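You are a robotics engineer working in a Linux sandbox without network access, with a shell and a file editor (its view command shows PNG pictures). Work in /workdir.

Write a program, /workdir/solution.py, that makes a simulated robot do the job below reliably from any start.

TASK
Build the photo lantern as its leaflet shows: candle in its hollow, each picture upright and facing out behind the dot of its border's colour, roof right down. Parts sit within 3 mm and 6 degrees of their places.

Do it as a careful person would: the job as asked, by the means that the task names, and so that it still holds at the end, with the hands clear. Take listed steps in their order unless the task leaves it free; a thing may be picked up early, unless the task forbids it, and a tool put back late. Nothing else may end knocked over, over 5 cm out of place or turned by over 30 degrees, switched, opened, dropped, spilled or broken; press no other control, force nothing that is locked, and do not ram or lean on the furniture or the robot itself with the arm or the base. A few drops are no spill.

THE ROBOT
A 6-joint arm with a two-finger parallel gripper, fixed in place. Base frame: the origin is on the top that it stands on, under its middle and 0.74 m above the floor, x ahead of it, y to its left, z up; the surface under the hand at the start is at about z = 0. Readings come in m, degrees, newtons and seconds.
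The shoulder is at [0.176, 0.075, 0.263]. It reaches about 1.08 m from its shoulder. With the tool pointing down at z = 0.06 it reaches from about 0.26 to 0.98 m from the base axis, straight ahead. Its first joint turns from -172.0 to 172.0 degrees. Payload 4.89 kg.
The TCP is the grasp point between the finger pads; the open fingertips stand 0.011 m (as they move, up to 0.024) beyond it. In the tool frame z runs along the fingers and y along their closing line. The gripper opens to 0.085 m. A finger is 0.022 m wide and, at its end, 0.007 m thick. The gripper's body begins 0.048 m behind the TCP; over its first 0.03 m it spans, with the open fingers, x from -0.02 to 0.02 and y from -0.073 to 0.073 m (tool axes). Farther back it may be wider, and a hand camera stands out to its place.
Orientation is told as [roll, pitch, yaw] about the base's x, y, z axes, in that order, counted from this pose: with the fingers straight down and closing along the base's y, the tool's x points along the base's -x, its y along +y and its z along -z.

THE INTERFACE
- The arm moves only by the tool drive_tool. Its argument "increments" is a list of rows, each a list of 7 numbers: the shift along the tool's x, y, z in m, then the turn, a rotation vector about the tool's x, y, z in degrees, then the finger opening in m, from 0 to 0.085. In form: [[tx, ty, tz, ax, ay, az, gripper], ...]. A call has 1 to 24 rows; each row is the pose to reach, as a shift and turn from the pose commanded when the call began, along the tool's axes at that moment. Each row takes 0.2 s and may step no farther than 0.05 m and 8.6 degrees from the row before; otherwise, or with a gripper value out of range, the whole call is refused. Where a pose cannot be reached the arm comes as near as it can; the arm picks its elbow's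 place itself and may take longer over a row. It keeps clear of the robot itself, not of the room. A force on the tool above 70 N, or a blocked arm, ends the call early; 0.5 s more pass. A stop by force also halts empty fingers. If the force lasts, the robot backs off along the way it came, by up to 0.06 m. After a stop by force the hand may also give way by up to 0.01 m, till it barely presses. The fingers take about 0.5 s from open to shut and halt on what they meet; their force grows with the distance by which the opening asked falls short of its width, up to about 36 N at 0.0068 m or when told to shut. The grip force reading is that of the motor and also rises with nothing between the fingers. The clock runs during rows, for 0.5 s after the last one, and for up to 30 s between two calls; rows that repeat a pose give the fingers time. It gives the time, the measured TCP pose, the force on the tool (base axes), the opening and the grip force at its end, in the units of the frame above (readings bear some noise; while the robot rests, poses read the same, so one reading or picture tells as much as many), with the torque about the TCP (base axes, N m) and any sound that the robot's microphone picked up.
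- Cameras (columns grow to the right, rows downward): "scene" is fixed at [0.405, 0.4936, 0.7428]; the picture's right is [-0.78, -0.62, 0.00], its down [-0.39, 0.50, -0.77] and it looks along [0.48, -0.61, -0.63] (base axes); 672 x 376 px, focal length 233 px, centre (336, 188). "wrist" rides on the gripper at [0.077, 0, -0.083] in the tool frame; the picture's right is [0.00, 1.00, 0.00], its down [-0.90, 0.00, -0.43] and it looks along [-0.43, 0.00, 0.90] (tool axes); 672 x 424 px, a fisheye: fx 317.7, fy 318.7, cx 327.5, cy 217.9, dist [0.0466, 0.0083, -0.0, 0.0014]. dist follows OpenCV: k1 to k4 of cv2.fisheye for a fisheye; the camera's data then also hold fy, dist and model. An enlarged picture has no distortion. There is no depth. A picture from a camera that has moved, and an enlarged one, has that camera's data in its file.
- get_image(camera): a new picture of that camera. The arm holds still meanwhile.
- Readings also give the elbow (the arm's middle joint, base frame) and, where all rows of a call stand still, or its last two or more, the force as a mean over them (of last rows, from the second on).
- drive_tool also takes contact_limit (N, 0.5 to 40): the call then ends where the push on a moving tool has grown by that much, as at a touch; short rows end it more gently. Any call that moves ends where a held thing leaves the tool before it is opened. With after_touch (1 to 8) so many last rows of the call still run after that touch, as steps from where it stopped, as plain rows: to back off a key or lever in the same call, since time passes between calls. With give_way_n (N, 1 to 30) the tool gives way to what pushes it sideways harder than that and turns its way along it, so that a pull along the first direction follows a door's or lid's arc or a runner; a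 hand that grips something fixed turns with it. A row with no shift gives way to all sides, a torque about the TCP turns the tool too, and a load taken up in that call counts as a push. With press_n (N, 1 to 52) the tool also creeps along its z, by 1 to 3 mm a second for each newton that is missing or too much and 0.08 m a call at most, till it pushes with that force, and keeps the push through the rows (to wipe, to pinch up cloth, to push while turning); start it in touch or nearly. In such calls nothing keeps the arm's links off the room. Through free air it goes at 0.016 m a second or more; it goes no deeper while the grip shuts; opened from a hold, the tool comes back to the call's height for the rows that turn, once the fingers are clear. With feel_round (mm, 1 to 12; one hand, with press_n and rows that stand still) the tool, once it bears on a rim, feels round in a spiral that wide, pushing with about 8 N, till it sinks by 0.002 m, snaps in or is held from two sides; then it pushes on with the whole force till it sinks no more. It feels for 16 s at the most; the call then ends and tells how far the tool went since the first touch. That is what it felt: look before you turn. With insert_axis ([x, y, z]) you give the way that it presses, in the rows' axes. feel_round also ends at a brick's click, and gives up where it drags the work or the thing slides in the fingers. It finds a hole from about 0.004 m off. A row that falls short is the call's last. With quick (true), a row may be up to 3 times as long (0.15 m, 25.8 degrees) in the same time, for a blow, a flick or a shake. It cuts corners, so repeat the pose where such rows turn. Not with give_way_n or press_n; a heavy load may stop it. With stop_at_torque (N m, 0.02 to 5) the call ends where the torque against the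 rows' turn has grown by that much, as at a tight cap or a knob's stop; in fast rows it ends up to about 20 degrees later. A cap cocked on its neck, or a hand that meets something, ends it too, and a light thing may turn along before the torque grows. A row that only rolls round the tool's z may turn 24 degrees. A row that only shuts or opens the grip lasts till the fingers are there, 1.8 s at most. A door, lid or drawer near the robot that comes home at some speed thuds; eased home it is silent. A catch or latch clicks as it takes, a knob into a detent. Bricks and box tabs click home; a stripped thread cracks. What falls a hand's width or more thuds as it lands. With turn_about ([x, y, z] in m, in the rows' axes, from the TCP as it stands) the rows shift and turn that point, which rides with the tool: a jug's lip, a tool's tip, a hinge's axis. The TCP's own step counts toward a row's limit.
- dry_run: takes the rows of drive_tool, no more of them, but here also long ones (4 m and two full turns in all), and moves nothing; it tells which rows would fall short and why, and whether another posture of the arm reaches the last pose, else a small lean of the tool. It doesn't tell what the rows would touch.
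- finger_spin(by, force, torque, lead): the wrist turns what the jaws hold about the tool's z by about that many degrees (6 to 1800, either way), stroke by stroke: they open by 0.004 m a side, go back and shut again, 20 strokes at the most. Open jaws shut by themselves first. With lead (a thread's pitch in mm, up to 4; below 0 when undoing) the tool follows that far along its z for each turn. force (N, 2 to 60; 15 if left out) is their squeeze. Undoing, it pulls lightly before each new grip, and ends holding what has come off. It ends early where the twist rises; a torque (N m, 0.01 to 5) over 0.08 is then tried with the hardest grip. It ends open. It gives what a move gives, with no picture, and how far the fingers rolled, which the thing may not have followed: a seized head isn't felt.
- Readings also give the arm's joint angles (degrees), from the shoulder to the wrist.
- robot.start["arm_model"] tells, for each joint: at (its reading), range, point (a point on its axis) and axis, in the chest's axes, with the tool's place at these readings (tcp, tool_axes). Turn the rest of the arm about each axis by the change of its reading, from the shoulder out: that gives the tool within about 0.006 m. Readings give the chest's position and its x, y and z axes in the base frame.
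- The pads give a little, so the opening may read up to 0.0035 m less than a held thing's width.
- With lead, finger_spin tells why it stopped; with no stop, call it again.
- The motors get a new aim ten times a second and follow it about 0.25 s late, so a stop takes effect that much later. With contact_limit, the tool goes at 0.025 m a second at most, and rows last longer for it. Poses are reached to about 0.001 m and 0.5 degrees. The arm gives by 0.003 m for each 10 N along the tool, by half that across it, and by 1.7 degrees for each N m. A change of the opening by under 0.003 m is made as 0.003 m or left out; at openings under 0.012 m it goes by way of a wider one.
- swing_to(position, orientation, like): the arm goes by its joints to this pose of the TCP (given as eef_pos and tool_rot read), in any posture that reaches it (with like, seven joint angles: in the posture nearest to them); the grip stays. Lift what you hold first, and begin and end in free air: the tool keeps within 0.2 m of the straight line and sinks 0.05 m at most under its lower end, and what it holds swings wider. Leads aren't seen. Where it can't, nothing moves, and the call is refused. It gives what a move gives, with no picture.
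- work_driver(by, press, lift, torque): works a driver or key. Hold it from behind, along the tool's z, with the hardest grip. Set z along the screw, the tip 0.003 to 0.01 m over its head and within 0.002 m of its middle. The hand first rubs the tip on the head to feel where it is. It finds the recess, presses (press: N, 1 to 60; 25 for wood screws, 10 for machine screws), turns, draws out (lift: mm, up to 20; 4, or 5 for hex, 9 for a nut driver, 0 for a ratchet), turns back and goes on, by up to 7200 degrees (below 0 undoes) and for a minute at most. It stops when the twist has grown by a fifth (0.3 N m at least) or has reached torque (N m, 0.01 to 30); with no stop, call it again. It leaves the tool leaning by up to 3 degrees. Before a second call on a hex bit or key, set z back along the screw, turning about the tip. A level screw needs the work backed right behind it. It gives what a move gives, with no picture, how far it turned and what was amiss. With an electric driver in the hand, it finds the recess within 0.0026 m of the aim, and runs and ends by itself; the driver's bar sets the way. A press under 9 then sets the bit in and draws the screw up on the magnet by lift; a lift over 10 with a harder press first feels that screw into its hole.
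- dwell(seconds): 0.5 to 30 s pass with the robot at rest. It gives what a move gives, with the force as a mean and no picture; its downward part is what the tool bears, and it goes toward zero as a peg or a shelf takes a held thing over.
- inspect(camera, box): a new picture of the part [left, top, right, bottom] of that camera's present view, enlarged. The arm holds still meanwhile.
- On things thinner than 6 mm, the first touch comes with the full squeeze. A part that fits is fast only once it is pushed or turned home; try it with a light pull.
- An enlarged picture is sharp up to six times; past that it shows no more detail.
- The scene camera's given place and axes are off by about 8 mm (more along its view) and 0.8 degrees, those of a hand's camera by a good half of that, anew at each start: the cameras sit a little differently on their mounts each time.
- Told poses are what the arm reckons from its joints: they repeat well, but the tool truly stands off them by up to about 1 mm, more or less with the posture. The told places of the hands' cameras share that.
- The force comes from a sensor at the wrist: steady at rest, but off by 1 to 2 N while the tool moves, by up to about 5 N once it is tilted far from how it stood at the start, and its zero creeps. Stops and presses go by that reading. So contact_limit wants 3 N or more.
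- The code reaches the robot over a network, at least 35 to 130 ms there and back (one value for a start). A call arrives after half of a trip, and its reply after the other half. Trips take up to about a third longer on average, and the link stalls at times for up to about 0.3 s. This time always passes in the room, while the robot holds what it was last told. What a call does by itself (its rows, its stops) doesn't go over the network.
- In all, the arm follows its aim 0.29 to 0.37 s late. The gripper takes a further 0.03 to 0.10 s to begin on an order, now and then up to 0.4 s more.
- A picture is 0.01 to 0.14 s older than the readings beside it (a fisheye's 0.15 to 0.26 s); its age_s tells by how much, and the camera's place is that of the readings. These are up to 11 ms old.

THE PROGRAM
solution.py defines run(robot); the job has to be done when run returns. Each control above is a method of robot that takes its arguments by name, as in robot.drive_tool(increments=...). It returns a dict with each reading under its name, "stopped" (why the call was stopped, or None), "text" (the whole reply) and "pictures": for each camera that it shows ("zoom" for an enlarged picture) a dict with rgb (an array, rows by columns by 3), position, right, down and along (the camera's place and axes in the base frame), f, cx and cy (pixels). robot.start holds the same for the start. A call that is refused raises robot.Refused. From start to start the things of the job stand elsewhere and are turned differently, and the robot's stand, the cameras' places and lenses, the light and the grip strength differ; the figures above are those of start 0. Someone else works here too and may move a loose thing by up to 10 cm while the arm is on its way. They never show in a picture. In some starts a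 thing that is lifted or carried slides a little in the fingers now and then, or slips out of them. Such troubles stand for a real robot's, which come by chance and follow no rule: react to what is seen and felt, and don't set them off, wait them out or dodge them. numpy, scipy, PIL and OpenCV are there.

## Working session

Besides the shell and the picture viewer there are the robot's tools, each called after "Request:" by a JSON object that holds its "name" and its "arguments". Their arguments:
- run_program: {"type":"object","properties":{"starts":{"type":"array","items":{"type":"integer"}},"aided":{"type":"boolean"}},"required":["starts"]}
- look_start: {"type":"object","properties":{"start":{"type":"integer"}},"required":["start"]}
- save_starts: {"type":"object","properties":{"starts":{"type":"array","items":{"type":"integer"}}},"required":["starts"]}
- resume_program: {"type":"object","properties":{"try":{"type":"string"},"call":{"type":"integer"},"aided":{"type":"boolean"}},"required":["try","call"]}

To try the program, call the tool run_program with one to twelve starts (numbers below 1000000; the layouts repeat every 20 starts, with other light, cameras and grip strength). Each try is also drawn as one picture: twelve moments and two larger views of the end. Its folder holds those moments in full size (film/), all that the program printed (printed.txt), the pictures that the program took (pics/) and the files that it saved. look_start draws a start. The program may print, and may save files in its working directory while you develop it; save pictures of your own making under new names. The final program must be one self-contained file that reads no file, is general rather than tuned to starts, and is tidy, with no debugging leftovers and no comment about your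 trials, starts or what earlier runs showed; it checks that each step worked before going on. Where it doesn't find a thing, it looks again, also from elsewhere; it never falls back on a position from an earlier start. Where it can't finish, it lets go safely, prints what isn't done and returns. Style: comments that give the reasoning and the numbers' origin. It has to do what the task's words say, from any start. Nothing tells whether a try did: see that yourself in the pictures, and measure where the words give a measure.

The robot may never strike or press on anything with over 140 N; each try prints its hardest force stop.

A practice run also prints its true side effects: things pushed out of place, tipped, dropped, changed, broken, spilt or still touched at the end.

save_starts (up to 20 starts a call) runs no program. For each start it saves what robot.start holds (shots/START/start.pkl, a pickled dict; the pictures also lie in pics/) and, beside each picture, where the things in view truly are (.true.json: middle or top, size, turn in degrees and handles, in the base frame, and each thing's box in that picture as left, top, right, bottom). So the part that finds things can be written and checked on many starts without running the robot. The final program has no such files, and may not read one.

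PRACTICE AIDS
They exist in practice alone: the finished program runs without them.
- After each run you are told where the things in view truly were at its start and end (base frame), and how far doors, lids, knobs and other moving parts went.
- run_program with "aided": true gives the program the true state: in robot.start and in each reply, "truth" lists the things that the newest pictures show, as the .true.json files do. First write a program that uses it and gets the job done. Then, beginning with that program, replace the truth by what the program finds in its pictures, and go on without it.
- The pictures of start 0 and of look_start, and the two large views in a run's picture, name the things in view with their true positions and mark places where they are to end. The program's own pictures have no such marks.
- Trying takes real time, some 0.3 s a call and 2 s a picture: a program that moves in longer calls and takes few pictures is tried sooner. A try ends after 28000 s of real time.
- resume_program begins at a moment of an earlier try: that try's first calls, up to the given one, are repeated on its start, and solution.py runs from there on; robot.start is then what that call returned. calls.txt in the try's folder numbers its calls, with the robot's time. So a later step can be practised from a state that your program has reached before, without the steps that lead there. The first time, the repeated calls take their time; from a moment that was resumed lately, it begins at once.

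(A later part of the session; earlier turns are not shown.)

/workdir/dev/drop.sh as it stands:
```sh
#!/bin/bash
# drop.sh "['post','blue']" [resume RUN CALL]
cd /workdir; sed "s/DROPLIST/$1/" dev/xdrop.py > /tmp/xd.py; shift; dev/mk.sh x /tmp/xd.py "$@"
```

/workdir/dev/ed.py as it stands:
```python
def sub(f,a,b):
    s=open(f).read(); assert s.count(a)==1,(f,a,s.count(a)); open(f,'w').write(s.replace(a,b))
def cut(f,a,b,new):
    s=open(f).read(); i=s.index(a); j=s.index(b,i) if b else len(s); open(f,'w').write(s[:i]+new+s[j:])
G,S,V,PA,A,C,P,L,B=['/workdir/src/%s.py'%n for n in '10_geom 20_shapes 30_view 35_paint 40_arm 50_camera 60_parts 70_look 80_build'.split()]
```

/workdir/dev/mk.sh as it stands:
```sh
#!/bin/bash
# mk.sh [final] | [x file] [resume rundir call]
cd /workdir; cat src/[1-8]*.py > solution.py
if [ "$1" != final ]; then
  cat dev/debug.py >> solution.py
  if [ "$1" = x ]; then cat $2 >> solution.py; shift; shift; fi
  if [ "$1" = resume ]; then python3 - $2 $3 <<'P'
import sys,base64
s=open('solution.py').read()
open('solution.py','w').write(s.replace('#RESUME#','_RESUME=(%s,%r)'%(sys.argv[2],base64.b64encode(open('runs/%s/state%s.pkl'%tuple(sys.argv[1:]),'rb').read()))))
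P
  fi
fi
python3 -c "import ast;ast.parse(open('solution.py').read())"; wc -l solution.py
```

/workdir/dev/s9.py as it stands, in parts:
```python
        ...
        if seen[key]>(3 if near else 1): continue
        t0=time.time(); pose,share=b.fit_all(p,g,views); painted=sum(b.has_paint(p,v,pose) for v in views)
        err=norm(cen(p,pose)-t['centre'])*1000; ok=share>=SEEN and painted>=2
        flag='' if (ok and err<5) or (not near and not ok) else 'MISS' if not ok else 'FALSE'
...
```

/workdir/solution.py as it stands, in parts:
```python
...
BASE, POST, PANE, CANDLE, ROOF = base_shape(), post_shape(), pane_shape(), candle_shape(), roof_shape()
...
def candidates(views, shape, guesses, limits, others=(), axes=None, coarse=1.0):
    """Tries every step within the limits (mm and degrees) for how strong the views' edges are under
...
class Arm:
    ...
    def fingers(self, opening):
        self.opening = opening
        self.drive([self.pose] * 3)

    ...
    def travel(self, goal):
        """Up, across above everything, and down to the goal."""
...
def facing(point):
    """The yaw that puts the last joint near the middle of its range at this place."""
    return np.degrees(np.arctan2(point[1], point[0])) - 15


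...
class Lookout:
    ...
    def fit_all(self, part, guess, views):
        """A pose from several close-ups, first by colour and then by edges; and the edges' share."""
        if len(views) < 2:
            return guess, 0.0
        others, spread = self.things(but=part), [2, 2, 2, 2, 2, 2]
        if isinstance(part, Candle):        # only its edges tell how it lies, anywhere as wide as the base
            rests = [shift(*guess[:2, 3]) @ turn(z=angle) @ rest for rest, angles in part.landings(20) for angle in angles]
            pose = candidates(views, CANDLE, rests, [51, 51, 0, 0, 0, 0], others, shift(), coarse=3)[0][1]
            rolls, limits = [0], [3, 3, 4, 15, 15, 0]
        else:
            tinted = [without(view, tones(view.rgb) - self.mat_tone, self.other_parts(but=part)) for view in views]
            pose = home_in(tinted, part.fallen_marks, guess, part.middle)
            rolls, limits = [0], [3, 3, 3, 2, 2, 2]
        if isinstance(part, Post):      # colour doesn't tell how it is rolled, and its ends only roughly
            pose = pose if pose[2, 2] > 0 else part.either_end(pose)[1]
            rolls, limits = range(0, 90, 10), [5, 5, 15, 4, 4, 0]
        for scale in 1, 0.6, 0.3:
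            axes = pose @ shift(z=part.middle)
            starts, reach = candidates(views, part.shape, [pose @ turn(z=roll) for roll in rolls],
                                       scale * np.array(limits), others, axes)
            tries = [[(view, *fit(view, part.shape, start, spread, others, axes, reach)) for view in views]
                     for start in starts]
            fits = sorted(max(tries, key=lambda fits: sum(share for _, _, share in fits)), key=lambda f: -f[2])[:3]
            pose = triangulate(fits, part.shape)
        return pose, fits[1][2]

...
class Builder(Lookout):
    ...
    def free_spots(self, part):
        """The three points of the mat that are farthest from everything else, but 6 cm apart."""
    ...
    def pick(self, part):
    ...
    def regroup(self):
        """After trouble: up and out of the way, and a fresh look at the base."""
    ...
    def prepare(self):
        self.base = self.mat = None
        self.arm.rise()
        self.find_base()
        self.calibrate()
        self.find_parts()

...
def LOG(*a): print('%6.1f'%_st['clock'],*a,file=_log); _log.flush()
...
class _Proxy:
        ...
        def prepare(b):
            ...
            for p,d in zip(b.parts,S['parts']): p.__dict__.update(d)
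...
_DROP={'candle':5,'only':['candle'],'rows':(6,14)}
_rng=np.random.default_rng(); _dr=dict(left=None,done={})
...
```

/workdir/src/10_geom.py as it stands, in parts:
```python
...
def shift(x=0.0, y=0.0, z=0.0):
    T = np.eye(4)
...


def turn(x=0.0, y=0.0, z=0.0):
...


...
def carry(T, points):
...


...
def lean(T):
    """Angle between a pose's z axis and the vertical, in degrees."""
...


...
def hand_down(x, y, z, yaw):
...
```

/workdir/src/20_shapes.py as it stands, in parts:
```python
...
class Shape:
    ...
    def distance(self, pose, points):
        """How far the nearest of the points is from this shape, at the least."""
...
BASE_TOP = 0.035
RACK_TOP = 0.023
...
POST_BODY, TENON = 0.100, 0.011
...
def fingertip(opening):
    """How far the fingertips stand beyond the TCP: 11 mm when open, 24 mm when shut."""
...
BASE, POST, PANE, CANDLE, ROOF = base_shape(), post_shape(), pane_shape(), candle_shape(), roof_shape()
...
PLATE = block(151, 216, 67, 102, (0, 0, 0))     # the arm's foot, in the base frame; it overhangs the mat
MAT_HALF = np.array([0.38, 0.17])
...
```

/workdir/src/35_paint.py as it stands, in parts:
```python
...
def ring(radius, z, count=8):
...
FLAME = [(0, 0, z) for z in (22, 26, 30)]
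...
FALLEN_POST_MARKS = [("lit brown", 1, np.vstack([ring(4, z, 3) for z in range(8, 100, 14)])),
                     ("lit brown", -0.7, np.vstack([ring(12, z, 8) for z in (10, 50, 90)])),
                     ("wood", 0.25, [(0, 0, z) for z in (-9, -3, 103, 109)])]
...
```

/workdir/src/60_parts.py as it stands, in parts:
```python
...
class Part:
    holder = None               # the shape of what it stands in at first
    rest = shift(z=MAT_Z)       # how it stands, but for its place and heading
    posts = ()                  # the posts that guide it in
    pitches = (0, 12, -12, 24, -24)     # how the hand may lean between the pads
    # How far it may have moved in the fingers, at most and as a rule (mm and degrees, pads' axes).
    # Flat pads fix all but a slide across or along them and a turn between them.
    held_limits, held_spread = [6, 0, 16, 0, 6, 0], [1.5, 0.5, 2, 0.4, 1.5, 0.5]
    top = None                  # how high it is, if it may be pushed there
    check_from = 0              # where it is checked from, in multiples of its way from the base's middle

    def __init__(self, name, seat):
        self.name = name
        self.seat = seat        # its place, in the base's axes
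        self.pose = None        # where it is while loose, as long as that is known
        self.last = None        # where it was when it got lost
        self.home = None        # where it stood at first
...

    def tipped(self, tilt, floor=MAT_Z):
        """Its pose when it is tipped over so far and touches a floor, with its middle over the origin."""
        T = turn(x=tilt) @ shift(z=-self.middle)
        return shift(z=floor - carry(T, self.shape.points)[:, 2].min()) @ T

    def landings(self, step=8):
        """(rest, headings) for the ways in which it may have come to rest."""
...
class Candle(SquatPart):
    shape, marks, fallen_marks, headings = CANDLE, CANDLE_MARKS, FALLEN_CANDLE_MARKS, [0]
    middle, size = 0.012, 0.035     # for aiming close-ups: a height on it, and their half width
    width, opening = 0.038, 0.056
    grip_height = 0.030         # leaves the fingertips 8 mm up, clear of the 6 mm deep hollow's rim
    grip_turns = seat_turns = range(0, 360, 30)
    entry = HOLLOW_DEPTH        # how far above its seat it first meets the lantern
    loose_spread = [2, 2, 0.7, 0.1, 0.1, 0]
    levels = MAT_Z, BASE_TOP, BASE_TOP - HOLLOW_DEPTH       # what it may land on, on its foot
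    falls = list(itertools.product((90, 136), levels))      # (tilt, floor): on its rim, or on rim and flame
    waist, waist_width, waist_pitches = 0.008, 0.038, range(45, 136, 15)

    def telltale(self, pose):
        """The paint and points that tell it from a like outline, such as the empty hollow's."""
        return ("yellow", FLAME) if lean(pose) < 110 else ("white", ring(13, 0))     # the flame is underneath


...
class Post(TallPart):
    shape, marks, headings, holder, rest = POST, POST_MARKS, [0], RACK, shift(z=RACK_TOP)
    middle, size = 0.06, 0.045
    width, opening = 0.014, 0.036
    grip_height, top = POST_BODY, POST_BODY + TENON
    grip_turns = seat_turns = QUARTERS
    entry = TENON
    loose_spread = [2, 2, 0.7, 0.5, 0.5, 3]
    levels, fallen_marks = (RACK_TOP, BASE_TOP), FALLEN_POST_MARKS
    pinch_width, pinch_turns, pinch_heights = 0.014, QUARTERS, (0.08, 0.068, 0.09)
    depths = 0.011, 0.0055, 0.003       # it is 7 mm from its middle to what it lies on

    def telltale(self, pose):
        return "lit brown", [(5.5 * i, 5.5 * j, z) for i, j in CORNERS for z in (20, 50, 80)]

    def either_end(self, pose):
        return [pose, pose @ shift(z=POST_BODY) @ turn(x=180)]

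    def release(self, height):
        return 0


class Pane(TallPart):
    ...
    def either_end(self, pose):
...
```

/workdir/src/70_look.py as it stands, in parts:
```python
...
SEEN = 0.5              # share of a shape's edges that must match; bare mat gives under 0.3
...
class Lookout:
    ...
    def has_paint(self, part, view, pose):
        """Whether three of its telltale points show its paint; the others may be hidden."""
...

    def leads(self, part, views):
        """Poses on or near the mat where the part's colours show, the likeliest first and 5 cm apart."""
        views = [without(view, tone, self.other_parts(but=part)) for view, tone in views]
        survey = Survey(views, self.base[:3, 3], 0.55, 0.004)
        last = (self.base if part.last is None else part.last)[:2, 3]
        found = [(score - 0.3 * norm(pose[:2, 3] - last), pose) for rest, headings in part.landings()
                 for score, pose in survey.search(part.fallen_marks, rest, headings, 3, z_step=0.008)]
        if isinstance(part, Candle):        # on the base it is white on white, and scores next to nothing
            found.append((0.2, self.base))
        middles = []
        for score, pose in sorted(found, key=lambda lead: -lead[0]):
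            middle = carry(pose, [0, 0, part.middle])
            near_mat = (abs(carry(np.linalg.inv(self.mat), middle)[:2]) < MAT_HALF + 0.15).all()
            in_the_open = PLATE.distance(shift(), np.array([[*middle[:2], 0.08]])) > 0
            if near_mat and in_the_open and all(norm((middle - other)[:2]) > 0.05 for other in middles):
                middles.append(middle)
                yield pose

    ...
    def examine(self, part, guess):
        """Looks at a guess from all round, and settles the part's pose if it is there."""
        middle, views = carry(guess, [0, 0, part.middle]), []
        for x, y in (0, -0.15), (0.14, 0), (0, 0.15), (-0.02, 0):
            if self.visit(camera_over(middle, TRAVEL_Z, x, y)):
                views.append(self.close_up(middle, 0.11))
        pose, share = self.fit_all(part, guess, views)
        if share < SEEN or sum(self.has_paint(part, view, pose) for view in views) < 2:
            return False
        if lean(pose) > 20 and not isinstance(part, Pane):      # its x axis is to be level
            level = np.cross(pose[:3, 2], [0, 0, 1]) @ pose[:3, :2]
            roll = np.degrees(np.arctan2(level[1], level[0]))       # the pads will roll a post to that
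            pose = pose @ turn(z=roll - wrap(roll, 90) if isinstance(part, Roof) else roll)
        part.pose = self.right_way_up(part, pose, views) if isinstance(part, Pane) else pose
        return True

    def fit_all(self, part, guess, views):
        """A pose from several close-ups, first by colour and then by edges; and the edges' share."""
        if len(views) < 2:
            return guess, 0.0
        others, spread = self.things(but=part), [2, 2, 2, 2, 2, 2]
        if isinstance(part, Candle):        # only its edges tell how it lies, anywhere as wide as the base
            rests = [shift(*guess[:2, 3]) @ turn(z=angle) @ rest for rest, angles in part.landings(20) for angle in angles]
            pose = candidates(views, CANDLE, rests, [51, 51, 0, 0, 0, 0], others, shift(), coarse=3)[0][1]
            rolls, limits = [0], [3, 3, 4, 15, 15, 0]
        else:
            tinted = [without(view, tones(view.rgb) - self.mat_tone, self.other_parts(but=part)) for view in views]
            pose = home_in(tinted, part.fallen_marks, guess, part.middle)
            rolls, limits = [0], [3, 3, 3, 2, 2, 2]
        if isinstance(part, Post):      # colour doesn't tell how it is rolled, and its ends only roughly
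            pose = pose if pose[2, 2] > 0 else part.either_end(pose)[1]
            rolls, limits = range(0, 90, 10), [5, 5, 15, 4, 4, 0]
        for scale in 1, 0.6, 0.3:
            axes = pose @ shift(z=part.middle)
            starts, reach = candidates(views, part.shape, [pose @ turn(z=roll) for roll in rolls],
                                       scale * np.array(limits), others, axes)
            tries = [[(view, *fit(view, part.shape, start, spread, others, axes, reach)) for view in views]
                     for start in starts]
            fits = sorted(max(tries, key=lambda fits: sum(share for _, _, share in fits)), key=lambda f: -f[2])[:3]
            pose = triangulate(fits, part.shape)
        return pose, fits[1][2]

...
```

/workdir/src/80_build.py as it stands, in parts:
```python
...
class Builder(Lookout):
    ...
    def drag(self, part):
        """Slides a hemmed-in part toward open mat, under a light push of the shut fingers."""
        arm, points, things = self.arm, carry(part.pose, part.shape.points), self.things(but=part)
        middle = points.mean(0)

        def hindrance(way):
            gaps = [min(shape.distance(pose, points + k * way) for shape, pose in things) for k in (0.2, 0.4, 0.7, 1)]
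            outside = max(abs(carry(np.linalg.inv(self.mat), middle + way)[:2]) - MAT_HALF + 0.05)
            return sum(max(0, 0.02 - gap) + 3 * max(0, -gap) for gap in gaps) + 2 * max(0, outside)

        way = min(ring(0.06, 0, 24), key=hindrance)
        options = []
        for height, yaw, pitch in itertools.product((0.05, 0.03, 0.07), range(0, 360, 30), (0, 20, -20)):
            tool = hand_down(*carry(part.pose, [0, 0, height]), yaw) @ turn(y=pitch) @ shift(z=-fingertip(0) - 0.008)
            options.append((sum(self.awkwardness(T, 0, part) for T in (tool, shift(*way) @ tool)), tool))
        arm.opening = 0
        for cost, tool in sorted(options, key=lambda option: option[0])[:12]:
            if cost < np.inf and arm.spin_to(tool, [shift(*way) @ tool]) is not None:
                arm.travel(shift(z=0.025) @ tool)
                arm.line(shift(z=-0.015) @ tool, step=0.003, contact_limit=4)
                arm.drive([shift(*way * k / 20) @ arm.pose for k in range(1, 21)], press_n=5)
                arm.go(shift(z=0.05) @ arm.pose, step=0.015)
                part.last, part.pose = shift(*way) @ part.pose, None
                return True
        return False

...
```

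View /workdir/view/a.png

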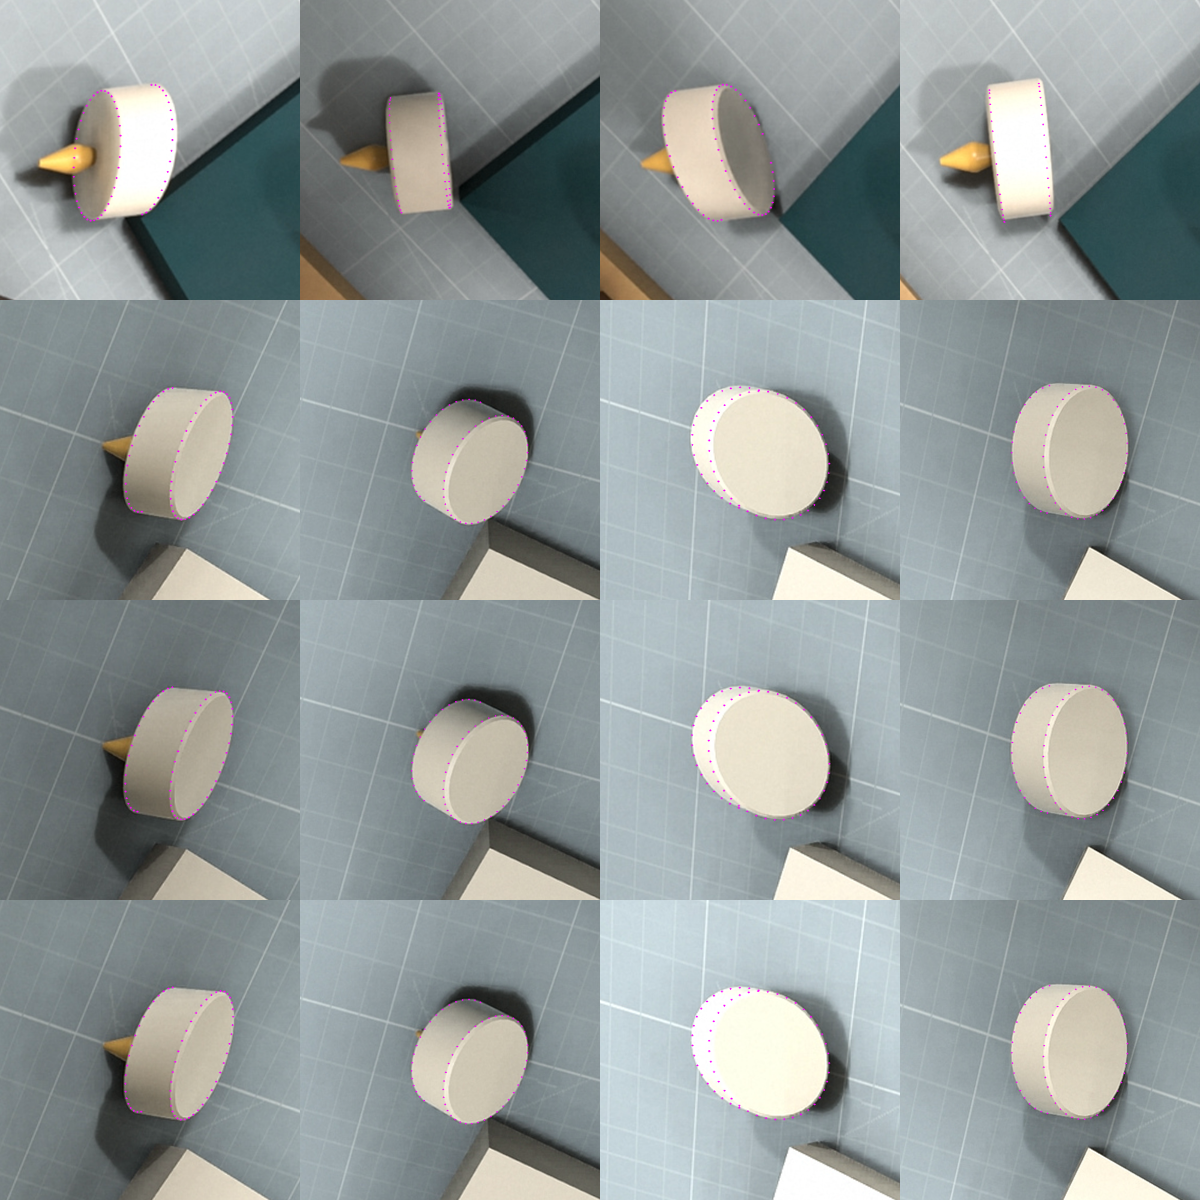

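```bash
cd /workdir && cat > /tmp/p.py <<'E'
exec(open('/workdir/dev/ed.py').read())
sub(P,'''        return ("yellow", FLAME) if lean(pose) < 110 else ("white", ring(13, 0))     # the flame is underneath
''','''        return ("plain", ring(13, 0)) if 110 < lean(pose) < 160 else ("yellow", FLAME)     # unless it is underneath
''')
sub(P,'''    def tipped(self''','''    def either_end(self, pose):
        """The pose, and the same end for end if the outline doesn't tell them apart."""
        return [pose] + [pose @ shift(z=length) @ turn(x=180) for length in self.reversible]

    def tipped(self''')
sub(P,'''    top = None                  # how''','''    reversible = ()             # its length, if both ends have the same outline
    top = None                  # how''')
sub(P,'''    def either_end(self, pose):
        return [pose, pose @ shift(z=POST_BODY) @ turn(x=180)]

''','')
sub(P,'''    def either_end(self, pose):
        return [pose]

''','')
sub(P,'''        return [pose] + [pose @ shift(z=length) @ turn(x=180) for length in self.reversible]''','''        return [pose, pose @ shift(z=self.reversible) @ turn(x=180)] if self.reversible else [pose]''')
sub(P,'    reversible = ()  ','    reversible = None')
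sub(P,'''    waist, waist_width, waist_pitches = 0.008''','''    reversible = 0.0155
    waist, waist_width, waist_pitches = 0.008''')
sub(P,'''    levels, fallen_marks = (RACK_TOP, BASE_TOP), FALLEN_POST_MARKS
''','''    levels, fallen_marks, reversible = (RACK_TOP, BASE_TOP), FALLEN_POST_MARKS, POST_BODY
''')
sub(L,'''        if share < SEEN or sum(self.has_paint(part, view, pose) for view in views) < 2:
            return False
''','''        ends = [T for T in part.either_end(pose) if sum(self.has_paint(part, view, T) for view in views) >= 2]
        if share < SEEN or not ends or not self.in_the_open(carry(pose, [0, 0, part.middle])):
            return False
        pose = min(ends, key=lean)
''')
sub(L,'''            pose = pose if pose[2, 2] > 0 else part.either_end(pose)[1]
''','')
sub(L,'''            rests = [shift(*guess[:2, 3]) @ turn(z=angle) @ rest for rest, angles in part.landings(20) for angle in angles]
''','''            x, y, z = carry(guess, [0, 0, part.middle])
            rests = [shift(x, y) @ turn(z=angle) @ rest for rest, angles in part.landings(20) for angle in angles
                     if (carry(rest, [0, 0, part.middle])[2] > BASE_TOP) == (z > BASE_TOP)]
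''')
sub(L,'''            near_mat = (abs(carry(np.linalg.inv(self.mat), middle)[:2]) < MAT_HALF + 0.15).all()
            in_the_open = PLATE.distance(shift(), np.array([[*middle[:2], 0.08]])) > 0
            if near_mat and in_the_open and all(''','''            if self.in_the_open(middle) and all(''')
sub(L,'''    def leads(self''','''    def in_the_open(self, point):
        """Whether a point is on or near the mat, and neither inside the base nor under the robot's plate."""
        return ((abs(carry(np.linalg.inv(self.mat), point)[:2]) < MAT_HALF + 0.15).all()
                and BASE.distance(self.base, point[None]) > 0 and PLATE.distance(shift(), [[*point[:2], 0.08]]) > 0)

    def leads(self''')
sub(L,'Poses on or near the mat where','Poses where')
sub(B,'''itertools.product((0.05, 0.03, 0.07), range(0, 360, 30), (0, 20, -20)):
            tool = hand_down(*carry(part.pose, [0, 0, height]), yaw) @ turn(y=pitch) @ shift(z=-fingertip(0) - 0.008)
''','''itertools.product((0.8, 0.5, 1.2), range(0, 360, 30), (0, 20, -20)):
            spot = carry(part.pose, [0, 0, height * part.middle]) + [0, 0, part.width / 2 + 0.005]
            tool = hand_down(*spot, yaw) @ turn(y=pitch) @ shift(z=-fingertip(0))
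''')
sub('/workdir/dev/s9.py','''painted=sum(b.has_paint(p,v,pose) for v in views)
''','''ends=[T for T in p.either_end(pose) if sum(b.has_paint(p,v,T) for v in views)>=2]; pose=min(ends or [pose],key=lean); painted=sum(b.has_paint(p,v,pose) for v in views)*b.in_the_open(carry(pose,[0,0,p.middle]))
''')
E
python3 /tmp/p.py; python3 dev/s9.py candle 043_start133 043_start134 043_start135 043_start131 042_start110 042_start115 042_start118
```

```text
043_start133 025 near err 0.6 lean 90/90 share 0.69 paint 4 z 27 3s 
043_start133 029 far  err 131.8 lean 14/90 share 0.50 paint 0 z 29 2s 
043_start133 045 near err 1.7 lean 91/90 share 0.66 paint 4 z 26 3s 
043_start133 053 near err 0.5 lean 92/90 share 0.65 paint 4 z 28 3s 
043_start133 070 near err 0.9 lean 1/0 share 0.95 paint 3 z 28 3s 
043_start133 083 near err 0.4 lean 1/0 share 0.97 paint 3 z 27 3s 
043_start133 096 near err 0.6 lean 0/0 share 0.98 paint 3 z 27 3s 
043_start133 109 near err 0.7 lean 1/0 share 0.97 paint 3 z 27 3s 
043_start133 122 far  err 880.6 lean 19/0 share 0.33 paint 0 z 28 2s 
043_start134 025 far  err 106.3 lean 89/136 share 0.48 paint 0 z 29 2s 
043_start134 029 near err 1.8 lean 137/136 share 0.98 paint 4 z 20 2s 
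043_start134 049 near err 1.5 lean 137/136 share 0.98 paint 4 z 21 2s 
043_start134 069 near err 0.8 lean 137/136 share 0.97 paint 4 z 21 2s 
043_start135 025 near err 2.4 lean 137/136 share 0.97 paint 4 z 21 3s 
043_start135 034 near err 16.1 lean 3/0 share 0.40 paint 0 z 43 4s MISS
043_start135 047 near err 1.8 lean 0/0 share 0.97 paint 3 z 27 3s 
043_start135 060 near err 0.9 lean 2/0 share 1.00 paint 3 z 53 5s 
043_start135 072 near err 1.1 lean 1/0 share 1.00 paint 3 z 53 5s 
043_start131 027 near err 0.9 lean 1/0 share 0.98 paint 3 z 53 4s 
043_start131 040 near err 1.0 lean 1/0 share 0.98 paint 3 z 53 4s 
042_start110 027 far  err 259.6 lean 94/90 share 0.60 paint 0 z 23 3s 
042_start115 027 far  err 170.2 lean 91/136 share 0.73 paint 0 z 26 3s 
042_start118 025 far  err 306.1 lean 90/136 share 0.68 paint 0 z 27 3s 
042_start118 029 near err 1.0 lean 136/136 share 0.97 paint 4 z 21 3s 
042_start118 048 near err 17.0 lean 6/136 share 0.45 paint 0 z 38 4s MISS
042_start118 067 near err 1.0 lean 136/136 share 0.98 paint 4 z 22 3s 
```

```bash
cd /workdir && cat > /tmp/p.py <<'E'
exec(open('/workdir/dev/ed.py').read())
cut(L,'            x, y, z = carry(guess, [0, 0, part.middle])','            pose = candidates(views, CANDLE','''            x, y, _ = carry(guess, [0, 0, part.middle])
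            on_base = BASE.distance(self.base, [[x, y, 0.02]]) < 0
            rests = [shift(x, y) @ turn(z=angle) @ rest for rest, angles in part.landings(20) for angle in angles
                     if (carry(rest, [0, 0, part.middle])[2] > BASE_TOP) == on_base]
''')
E
python3 /tmp/p.py; python3 dev/s9.py candle 043_start135 042_start118 | grep -c "MISS\|FALSE"; dev/drop.sh "{'roof':4,'only':['roof'],'rows':(3,14)}"; cat >> solution.py <<'E'
def experiment(robot):
    b=Builder(robot); b.prepare(); same=[]; roof=b.parts[-1]; _DROP['roof']=0; n=0
    for k in range(30):
        try:
            if k: b.regroup()
            b.pick(roof); LOG('PICKED'); same=[]
            if n==3: print('ALL DONE'); break
            n+=1; spot=list(b.free_spots(roof))[n%3]; spot=spot+(b.base[:2,3]-spot)*_rng.uniform(0,.4)
            b.arm.travel(hand_down(*spot,.2,facing(spot)+_rng.uniform(-60,60))@turn(x=_rng.choice([-1,1])*_rng.uniform(38,50)))
            b.arm.fingers(.07); b.arm.fingers(0); LOG('  ## DROPPED roof')
        except (Trouble,robot.Refused,ValueError) as e:
            print(e); same+=[str(e)]
            if same.count(str(e))>=3: print('GAVE UP'); break
E
```

```text
0
1954 solution.py
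```

Request:
{"name": "run_program", "arguments": {"starts": [136,137,138,139], "aided": true}}

```text
start 136: the program ran to its end; ended at 62 s after 56 calls; force stops 0; side effects: none; picture: runs/044_start136/film.png
truly, at the start (base frame, m): plaster lantern base middle [0.455, -0.396, 0.022], turned 19.0 degrees; battery candle middle [0.579, -0.251, 0.027], turned -61.0 degrees; grooved post middle [0.786, -0.373, 0.073], turned -180.0 degrees; grooved post middle [0.732, -0.373, 0.073], turned -180.0 degrees; grooved post middle [0.678, -0.373, 0.073], turned -180.0 degrees; grooved post middle [0.624, -0.374, 0.073], turned -180.0 degrees; lake pane middle [0.145, -0.416, 0.058], turned -180.0 degrees; sunset pane middle [0.265, -0.415, 0.058], turned -180.0 degrees; daisy pane middle [0.264, -0.3, 0.058], turned -180.0 degrees; poppy pane middle [0.144, -0.301, 0.058], turned -180.0 degrees; lantern roof middle [0.704, -0.248, 0.043], turned -180.0 degrees; photo lantern project board middle [0.449, -0.33, 0.013], turned -180.0 degrees
truly, at the end (base frame, m): plaster lantern base middle [0.455, -0.396, 0.022], turned 19.0 degrees; battery candle middle [0.579, -0.251, 0.027], turned -61.0 degrees; grooved post middle [0.786, -0.373, 0.073], turned -180.0 degrees; grooved post middle [0.732, -0.373, 0.073], turned -180.0 degrees; grooved post middle [0.678, -0.373, 0.073], turned -180.0 degrees; grooved post middle [0.624, -0.374, 0.073], turned -180.0 degrees; lake pane middle [0.145, -0.416, 0.058], turned -180.0 degrees; sunset pane middle [0.265, -0.415, 0.058], turned -180.0 degrees; daisy pane middle [0.264, -0.3, 0.058], turned -180.0 degrees; poppy pane middle [0.144, -0.301, 0.058], turned -180.0 degrees; lantern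 roof middle [0.704, -0.248, 0.043], turned -180.0 degrees; photo lantern project board middle [0.449, -0.33, 0.013], turned -180.0 degrees; photo lantern leaflet middle [0.488, -0.621, 0.133], turned 179.0 degrees
matmul: Input operand 1 does not have enough dimensions (has 0, gufunc core with signature (n?,k),(k,m?)->(n?,m?) requires 1)
matmul: Input operand 1 does not have enough dimensions (has 0, gufunc core with signature (n?,k),(k,m?)->(n?,m?) requires 1)
matmul: Input operand 1 does not have enough dimensions (has 0, gufunc core with signature (n?,k),(k,m?)->(n?,m?) requires 1)
GAVE UP

start 137: the program ran to its end; ended at 65 s after 55 calls; force stops 0; side effects: none; picture: runs/044_start137/film.png
truly, at the start (base frame, m): plaster lantern base middle [0.414, -0.398, 0.022], turned 82.0 degrees; battery candle middle [0.611, -0.274, 0.027], turned -174.0 degrees; grooved post middle [0.785, -0.368, 0.073], turned -180.0 degrees; grooved post middle [0.731, -0.368, 0.073], turned -180.0 degrees; grooved post middle [0.677, -0.369, 0.073], turned -180.0 degrees; grooved post middle [0.623, -0.369, 0.073], turned -180.0 degrees; lake pane middle [0.144, -0.408, 0.058], turned -180.0 degrees; sunset pane middle [0.264, -0.408, 0.058], turned -180.0 degrees; daisy pane middle [0.264, -0.293, 0.058], turned -180.0 degrees; poppy pane middle [0.144, -0.293, 0.058], turned -180.0 degrees; lantern roof middle [0.704, -0.244, 0.043], turned -180.0 degrees; photo lantern project board middle [0.449, -0.324, 0.013], turned -180.0 degrees
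truly, at the end (base frame, m): plaster lantern base middle [0.414, -0.398, 0.022], turned 82.0 degrees; battery candle middle [0.611, -0.274, 0.027], turned -174.0 degrees; grooved post middle [0.785, -0.368, 0.073], turned -180.0 degrees; grooved post middle [0.731, -0.368, 0.073], turned -180.0 degrees; grooved post middle [0.677, -0.369, 0.073], turned -180.0 degrees; grooved post middle [0.623, -0.369, 0.073], turned -180.0 degrees; lake pane middle [0.144, -0.408, 0.058], turned -180.0 degrees; sunset pane middle [0.264, -0.408, 0.058], turned -180.0 degrees; daisy pane middle [0.264, -0.293, 0.058], turned -180.0 degrees; poppy pane middle [0.144, -0.293, 0.058], turned -180.0 degrees; lantern roof middle [0.704, -0.244, 0.043], turned -180.0 degrees; photo lantern project board middle [0.449, -0.324, 0.013], turned -180.0 degrees; photo lantern leaflet middle [0.54, -0.613, 0.133], turned 179.0 degrees
matmul: Input operand 1 does not have enough dimensions (has 0, gufunc core with signature (n?,k),(k,m?)->(n?,m?) requires 1)
matmul: Input operand 1 does not have enough dimensions (has 0, gufunc core with signature (n?,k),(k,m?)->(n?,m?) requires 1)
matmul: Input operand 1 does not have enough dimensions (has 0, gufunc core with signature (n?,k),(k,m?)->(n?,m?) requires 1)
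GAVE UP

start 138: the program ran to its end; ended at 63 s after 55 calls; force stops 0; side effects: none; picture: runs/044_start138/film.png
truly, at the start (base frame, m): plaster lantern base middle [0.423, -0.414, 0.022], turned -8.0 degrees; battery candle middle [0.545, -0.281, 0.027], turned 125.0 degrees; grooved post middle [0.802, -0.382, 0.073], turned 179.0 degrees; grooved post middle [0.748, -0.381, 0.073], turned 179.0 degrees; grooved post middle [0.694, -0.38, 0.073], turned 179.0 degrees; grooved post middle [0.64, -0.38, 0.073], turned 179.0 degrees; lake pane middle [0.161, -0.411, 0.058], turned 179.0 degrees; sunset pane middle [0.281, -0.413, 0.058], turned 179.0 degrees; daisy pane middle [0.282, -0.298, 0.058], turned 179.0 degrees; poppy pane middle [0.162, -0.296, 0.058], turned 179.0 degrees; lantern roof middle [0.723, -0.256, 0.043], turned 179.0 degrees; photo lantern leaflet middle [0.474, -0.626, 0.133], turned -179.0 degrees
truly, at the end (base frame, m): plaster lantern base middle [0.423, -0.414, 0.022], turned -8.0 degrees; battery candle middle [0.545, -0.281, 0.027], turned 125.0 degrees; grooved post middle [0.802, -0.382, 0.073], turned 179.0 degrees; grooved post middle [0.748, -0.381, 0.073], turned 179.0 degrees; grooved post middle [0.694, -0.38, 0.073], turned 179.0 degrees; grooved post middle [0.64, -0.38, 0.073], turned 179.0 degrees; lake pane middle [0.161, -0.411, 0.058], turned 179.0 degrees; sunset pane middle [0.281, -0.413, 0.058], turned 179.0 degrees; daisy pane middle [0.282, -0.298, 0.058], turned 179.0 degrees; poppy pane middle [0.162, -0.296, 0.058], turned 179.0 degrees; lantern roof middle [0.723, -0.256, 0.043], turned 179.0 degrees; photo lantern project board middle [0.467, -0.332, 0.013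], turned 179.0 degrees; photo lantern leaflet middle [0.474, -0.626, 0.133], turned -179.0 degrees
matmul: Input operand 1 does not have enough dimensions (has 0, gufunc core with signature (n?,k),(k,m?)->(n?,m?) requires 1)
matmul: Input operand 1 does not have enough dimensions (has 0, gufunc core with signature (n?,k),(k,m?)->(n?,m?) requires 1)
matmul: Input operand 1 does not have enough dimensions (has 0, gufunc core with signature (n?,k),(k,m?)->(n?,m?) requires 1)
GAVE UP

start 139: the program ran to its end; ended at 62 s after 55 calls; force stops 0; side effects: none; picture: runs/044_start139/film.png
truly, at the start (base frame, m): plaster lantern base middle [0.494, -0.056, 0.022], turned 160.0 degrees; battery candle middle [0.497, 0.11, 0.027], turned -135.0 degrees; grooved post middle [0.713, 0.177, 0.073], turned -135.0 degrees; grooved post middle [0.675, 0.139, 0.073], turned -135.0 degrees; grooved post middle [0.637, 0.101, 0.073], turned -135.0 degrees; grooved post middle [0.599, 0.063, 0.073], turned -135.0 degrees; lake pane middle [0.287, -0.303, 0.058], turned -135.0 degrees; sunset pane middle [0.372, -0.218, 0.058], turned -135.0 degrees; daisy pane middle [0.291, -0.137, 0.058], turned -135.0 degrees; poppy pane middle [0.206, -0.222, 0.058], turned -135.0 degrees; lantern roof middle [0.549, 0.191, 0.043], turned 134.0 degrees; photo lantern leaflet middle [0.667, -0.213, 0.133], turned -135.0 degrees; photo lantern project board middle [0.444, -0.028, 0.013], turned -135.0 degrees
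truly, at the end (base frame, m): plaster lantern base middle [0.494, -0.056, 0.022], turned 160.0 degrees; battery candle middle [0.497, 0.11, 0.027], turned -135.0 degrees; grooved post middle [0.713, 0.177, 0.073], turned -135.0 degrees; grooved post middle [0.675, 0.139, 0.073], turned -135.0 degrees; grooved post middle [0.637, 0.101, 0.073], turned -135.0 degrees; grooved post middle [0.599, 0.063, 0.073], turned -135.0 degrees; lake pane middle [0.287, -0.303, 0.058], turned -135.0 degrees; sunset pane middle [0.372, -0.218, 0.058], turned -135.0 degrees; daisy pane middle [0.291, -0.137, 0.058], turned -135.0 degrees; poppy pane middle [0.206, -0.222, 0.058], turned -135.0 degrees; lantern roof middle [0.549, 0.191, 0.043], turned 134.0 degrees; photo lantern project board middle [0.444, -0.028, 0.013], turned -135.0 degrees; photo lantern leaflet middle [0.667, -0.213, 0.133], turned -135.0 degrees
matmul: Input operand 1 does not have enough dimensions (has 0, gufunc core with signature (n?,k),(k,m?)->(n?,m?) requires 1)
matmul: Input operand 1 does not have enough dimensions (has 0, gufunc core with signature (n?,k),(k,m?)->(n?,m?) requires 1)
matmul: Input operand 1 does not have enough dimensions (has 0, gufunc core with signature (n?,k),(k,m?)->(n?,m?) requires 1)
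GAVE UP
```

```bash
cd /workdir && sed -i "s/roof=b.parts\[-1\]; _DROP/roof=b.parts[-1]; roof.posts=(); _DROP/" solution.py && tail -14 solution.py > dev/xroof.py && head -3 dev/xroof.py
```

```text
            if same.count(str(e))>=3: print('GAVE UP'); break
def experiment(robot):
    b=Builder(robot); b.prepare(); same=[]; roof=b.parts[-1]; roof.posts=(); _DROP['roof']=0; n=0
```

Request:
{"name": "run_program", "arguments": {"starts": [136,139,134,142], "aided": true}}

```text
start 136: the program ran to its end; ended at 295 s after 248 calls; force stops 0; side effects: lantern roof is still touched; picture: runs/045_start136/film.png
truly, at the start (base frame, m): plaster lantern base middle [0.455, -0.396, 0.022], turned 19.0 degrees; battery candle middle [0.579, -0.251, 0.027], turned -61.0 degrees; grooved post middle [0.786, -0.373, 0.073], turned -180.0 degrees; grooved post middle [0.732, -0.373, 0.073], turned -180.0 degrees; grooved post middle [0.678, -0.373, 0.073], turned -180.0 degrees; grooved post middle [0.624, -0.374, 0.073], turned -180.0 degrees; lake pane middle [0.145, -0.416, 0.058], turned -180.0 degrees; sunset pane middle [0.265, -0.415, 0.058], turned -180.0 degrees; daisy pane middle [0.264, -0.3, 0.058], turned -180.0 degrees; poppy pane middle [0.144, -0.301, 0.058], turned -180.0 degrees; lantern roof middle [0.704, -0.248, 0.043], turned -180.0 degrees; photo lantern project board middle [0.449, -0.33, 0.013], turned -180.0 degrees
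truly, at the end (base frame, m): plaster lantern base middle [0.455, -0.396, 0.022], turned 19.0 degrees; battery candle middle [0.579, -0.251, 0.027], turned -61.0 degrees; grooved post middle [0.786, -0.373, 0.073], turned -180.0 degrees; grooved post middle [0.732, -0.373, 0.073], turned -180.0 degrees; grooved post middle [0.678, -0.373, 0.073], turned -180.0 degrees; grooved post middle [0.624, -0.374, 0.073], turned -180.0 degrees; lake pane middle [0.145, -0.416, 0.058], turned -180.0 degrees; sunset pane middle [0.265, -0.415, 0.058], turned -180.0 degrees; daisy pane middle [0.264, -0.3, 0.058], turned -180.0 degrees; poppy pane middle [0.144, -0.301, 0.058], turned -180.0 degrees; lantern roof middle [0.671, -0.274, 0.068], turned 87.0 degrees; photo lantern project board middle [0.449, -0.33, 0.013], turned -180.0 degrees; cardboard base middle [0.946, -0.366, 0.005], turned -2.0 degrees; photo lantern leaflet middle [0.488, -0.621, 0.133], turned 179.0 degrees
the roof isn't in the fingers
the roof isn't in the fingers
the roof isn't in the fingers
ALL DONE

start 139: the program ran to its end; ended at 730 s after 574 calls; force stops 0; side effects: none; picture: runs/045_start139/film.png
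truly, at the start (base frame, m): plaster lantern base middle [0.494, -0.056, 0.022], turned 160.0 degrees; battery candle middle [0.497, 0.11, 0.027], turned -135.0 degrees; grooved post middle [0.713, 0.177, 0.073], turned -135.0 degrees; grooved post middle [0.675, 0.139, 0.073], turned -135.0 degrees; grooved post middle [0.637, 0.101, 0.073], turned -135.0 degrees; grooved post middle [0.599, 0.063, 0.073], turned -135.0 degrees; lake pane middle [0.287, -0.303, 0.058], turned -135.0 degrees; sunset pane middle [0.372, -0.218, 0.058], turned -135.0 degrees; daisy pane middle [0.291, -0.137, 0.058], turned -135.0 degrees; poppy pane middle [0.206, -0.222, 0.058], turned -135.0 degrees; lantern roof middle [0.549, 0.191, 0.043], turned 134.0 degrees; photo lantern leaflet middle [0.667, -0.213, 0.133], turned -135.0 degrees; photo lantern project board middle [0.444, -0.028, 0.013], turned -135.0 degrees
truly, at the end (base frame, m): plaster lantern base middle [0.494, -0.056, 0.022], turned 160.0 degrees; battery candle middle [0.497, 0.11, 0.027], turned -135.0 degrees; grooved post middle [0.713, 0.177, 0.073], turned -135.0 degrees; grooved post middle [0.675, 0.139, 0.073], turned -135.0 degrees; grooved post middle [0.637, 0.101, 0.073], turned -135.0 degrees; grooved post middle [0.599, 0.063, 0.073], turned -135.0 degrees; lake pane middle [0.287, -0.303, 0.058], turned -135.0 degrees; sunset pane middle [0.372, -0.217, 0.058], turned -135.0 degrees; daisy pane middle [0.291, -0.137, 0.058], turned -135.0 degrees; poppy pane middle [0.206, -0.222, 0.058], turned -135.0 degrees; lantern roof middle [0.459, -0.249, 0.033], turned 57.0 degrees; photo lantern project board middle [0.444, -0.028, 0.013], turned -135.0 degrees; photo lantern leaflet middle [0.667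, -0.213, 0.133], turned -134.0 degrees
the roof isn't in the fingers
the roof can't be got at
the roof can't be got at
the roof can't be got at
GAVE UP

start 134: the program ran to its end; ended at 306 s after 244 calls; force stops 0; side effects: lantern roof is still touched; picture: runs/045_start134/film.png
truly, at the start (base frame, m): plaster lantern base middle [0.317, -0.502, 0.022], turned -100.0 degrees; battery candle middle [0.213, -0.371, 0.027], turned -89.0 degrees; grooved post middle [0.315, -0.169, 0.073], turned -89.0 degrees; grooved post middle [0.316, -0.223, 0.073], turned -89.0 degrees; grooved post middle [0.317, -0.277, 0.073], turned -89.0 degrees; grooved post middle [0.318, -0.33, 0.073], turned -89.0 degrees; lake pane middle [0.364, -0.809, 0.058], turned -89.0 degrees; sunset pane middle [0.362, -0.689, 0.058], turned -89.0 degrees; daisy pane middle [0.247, -0.691, 0.058], turned -89.0 degrees; poppy pane middle [0.249, -0.811, 0.058], turned -89.0 degrees; lantern roof middle [0.213, -0.269, 0.043], turned 19.0 degrees; photo lantern leaflet middle [0.567, -0.531, 0.133], turned -91.0 degrees; photo lantern project board middle [0.276, -0.505, 0.013], turned -89.0 degrees
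truly, at the end (base frame, m): plaster lantern base middle [0.317, -0.502, 0.022], turned -100.0 degrees; battery candle middle [0.213, -0.371, 0.027], turned -89.0 degrees; grooved post middle [0.315, -0.169, 0.073], turned -89.0 degrees; grooved post middle [0.316, -0.223, 0.073], turned -89.0 degrees; grooved post middle [0.317, -0.277, 0.073], turned -89.0 degrees; grooved post middle [0.318, -0.331, 0.073], turned -89.0 degrees; lake pane middle [0.364, -0.809, 0.058], turned -89.0 degrees; sunset pane middle [0.362, -0.689, 0.058], turned -89.0 degrees; daisy pane middle [0.247, -0.691, 0.058], turned -89.0 degrees; poppy pane middle [0.249, -0.811, 0.058], turned -89.0 degrees; lantern roof middle [0.226, -0.462, 0.083], turned 124.0 degrees; photo lantern project board middle [0.276, -0.505, 0.013], turned -89.0 degrees; photo lantern leaflet middle [0.567, -0.531, 0.133], turned -91.0 degrees
the roof isn't in the fingers
the roof isn't in the fingers
the roof isn't in the fingers
ALL DONE

start 142: the program ran to its end; ended at 295 s after 240 calls; force stops 0; side effects: lantern roof is still touched; picture: runs/045_start142/film.png
truly, at the start (base frame, m): plaster lantern base middle [0.332, -0.562, 0.022], turned 92.0 degrees; battery candle middle [0.225, -0.463, 0.027], turned 120.0 degrees; grooved post middle [0.321, -0.171, 0.073], turned -90.0 degrees; grooved post middle [0.321, -0.225, 0.073], turned -90.0 degrees; grooved post middle [0.321, -0.279, 0.073], turned -90.0 degrees; grooved post middle [0.321, -0.333, 0.073], turned -90.0 degrees; lake pane middle [0.359, -0.812, 0.058], turned -90.0 degrees; sunset pane middle [0.359, -0.692, 0.058], turned -90.0 degrees; daisy pane middle [0.244, -0.692, 0.058], turned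 -90.0 degrees; poppy pane middle [0.244, -0.812, 0.058], turned -90.0 degrees; lantern roof middle [0.196, -0.252, 0.043], turned -90.0 degrees; photo lantern leaflet middle [0.561, -0.56, 0.133], turned -89.0 degrees; photo lantern project board middle [0.276, -0.507, 0.013], turned -90.0 degrees
truly, at the end (base frame, m): plaster lantern base middle [0.332, -0.562, 0.022], turned 92.0 degrees; battery candle middle [0.224, -0.464, 0.027], turned 120.0 degrees; grooved post middle [0.321, -0.171, 0.073], turned -90.0 degrees; grooved post middle [0.321, -0.225, 0.073], turned -90.0 degrees; grooved post middle [0.321, -0.279, 0.073], turned -90.0 degrees; grooved post middle [0.321, -0.333, 0.073], turned -90.0 degrees; lake pane middle [0.359, -0.812, 0.058], turned -90.0 degrees; sunset pane middle [0.359, -0.692, 0.058], turned -90.0 degrees; daisy pane middle [0.244, -0.692, 0.058], turned -90.0 degrees; poppy pane middle [0.244, -0.812, 0.058], turned -90.0 degrees; lantern roof middle [0.258, -0.412, 0.083], turned -34.0 degrees; photo lantern project board middle [0.276, -0.507, 0.013], turned -90.0 degrees; photo lantern leaflet middle [0.561, -0.56, 0.133], turned -89.0 degrees; cardboard base middle [0.29, -0.02, 0.005], turned 87.0 degrees
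the roof isn't in the fingers
the roof isn't in the fingers
the roof isn't in the fingers
ALL DONE
```

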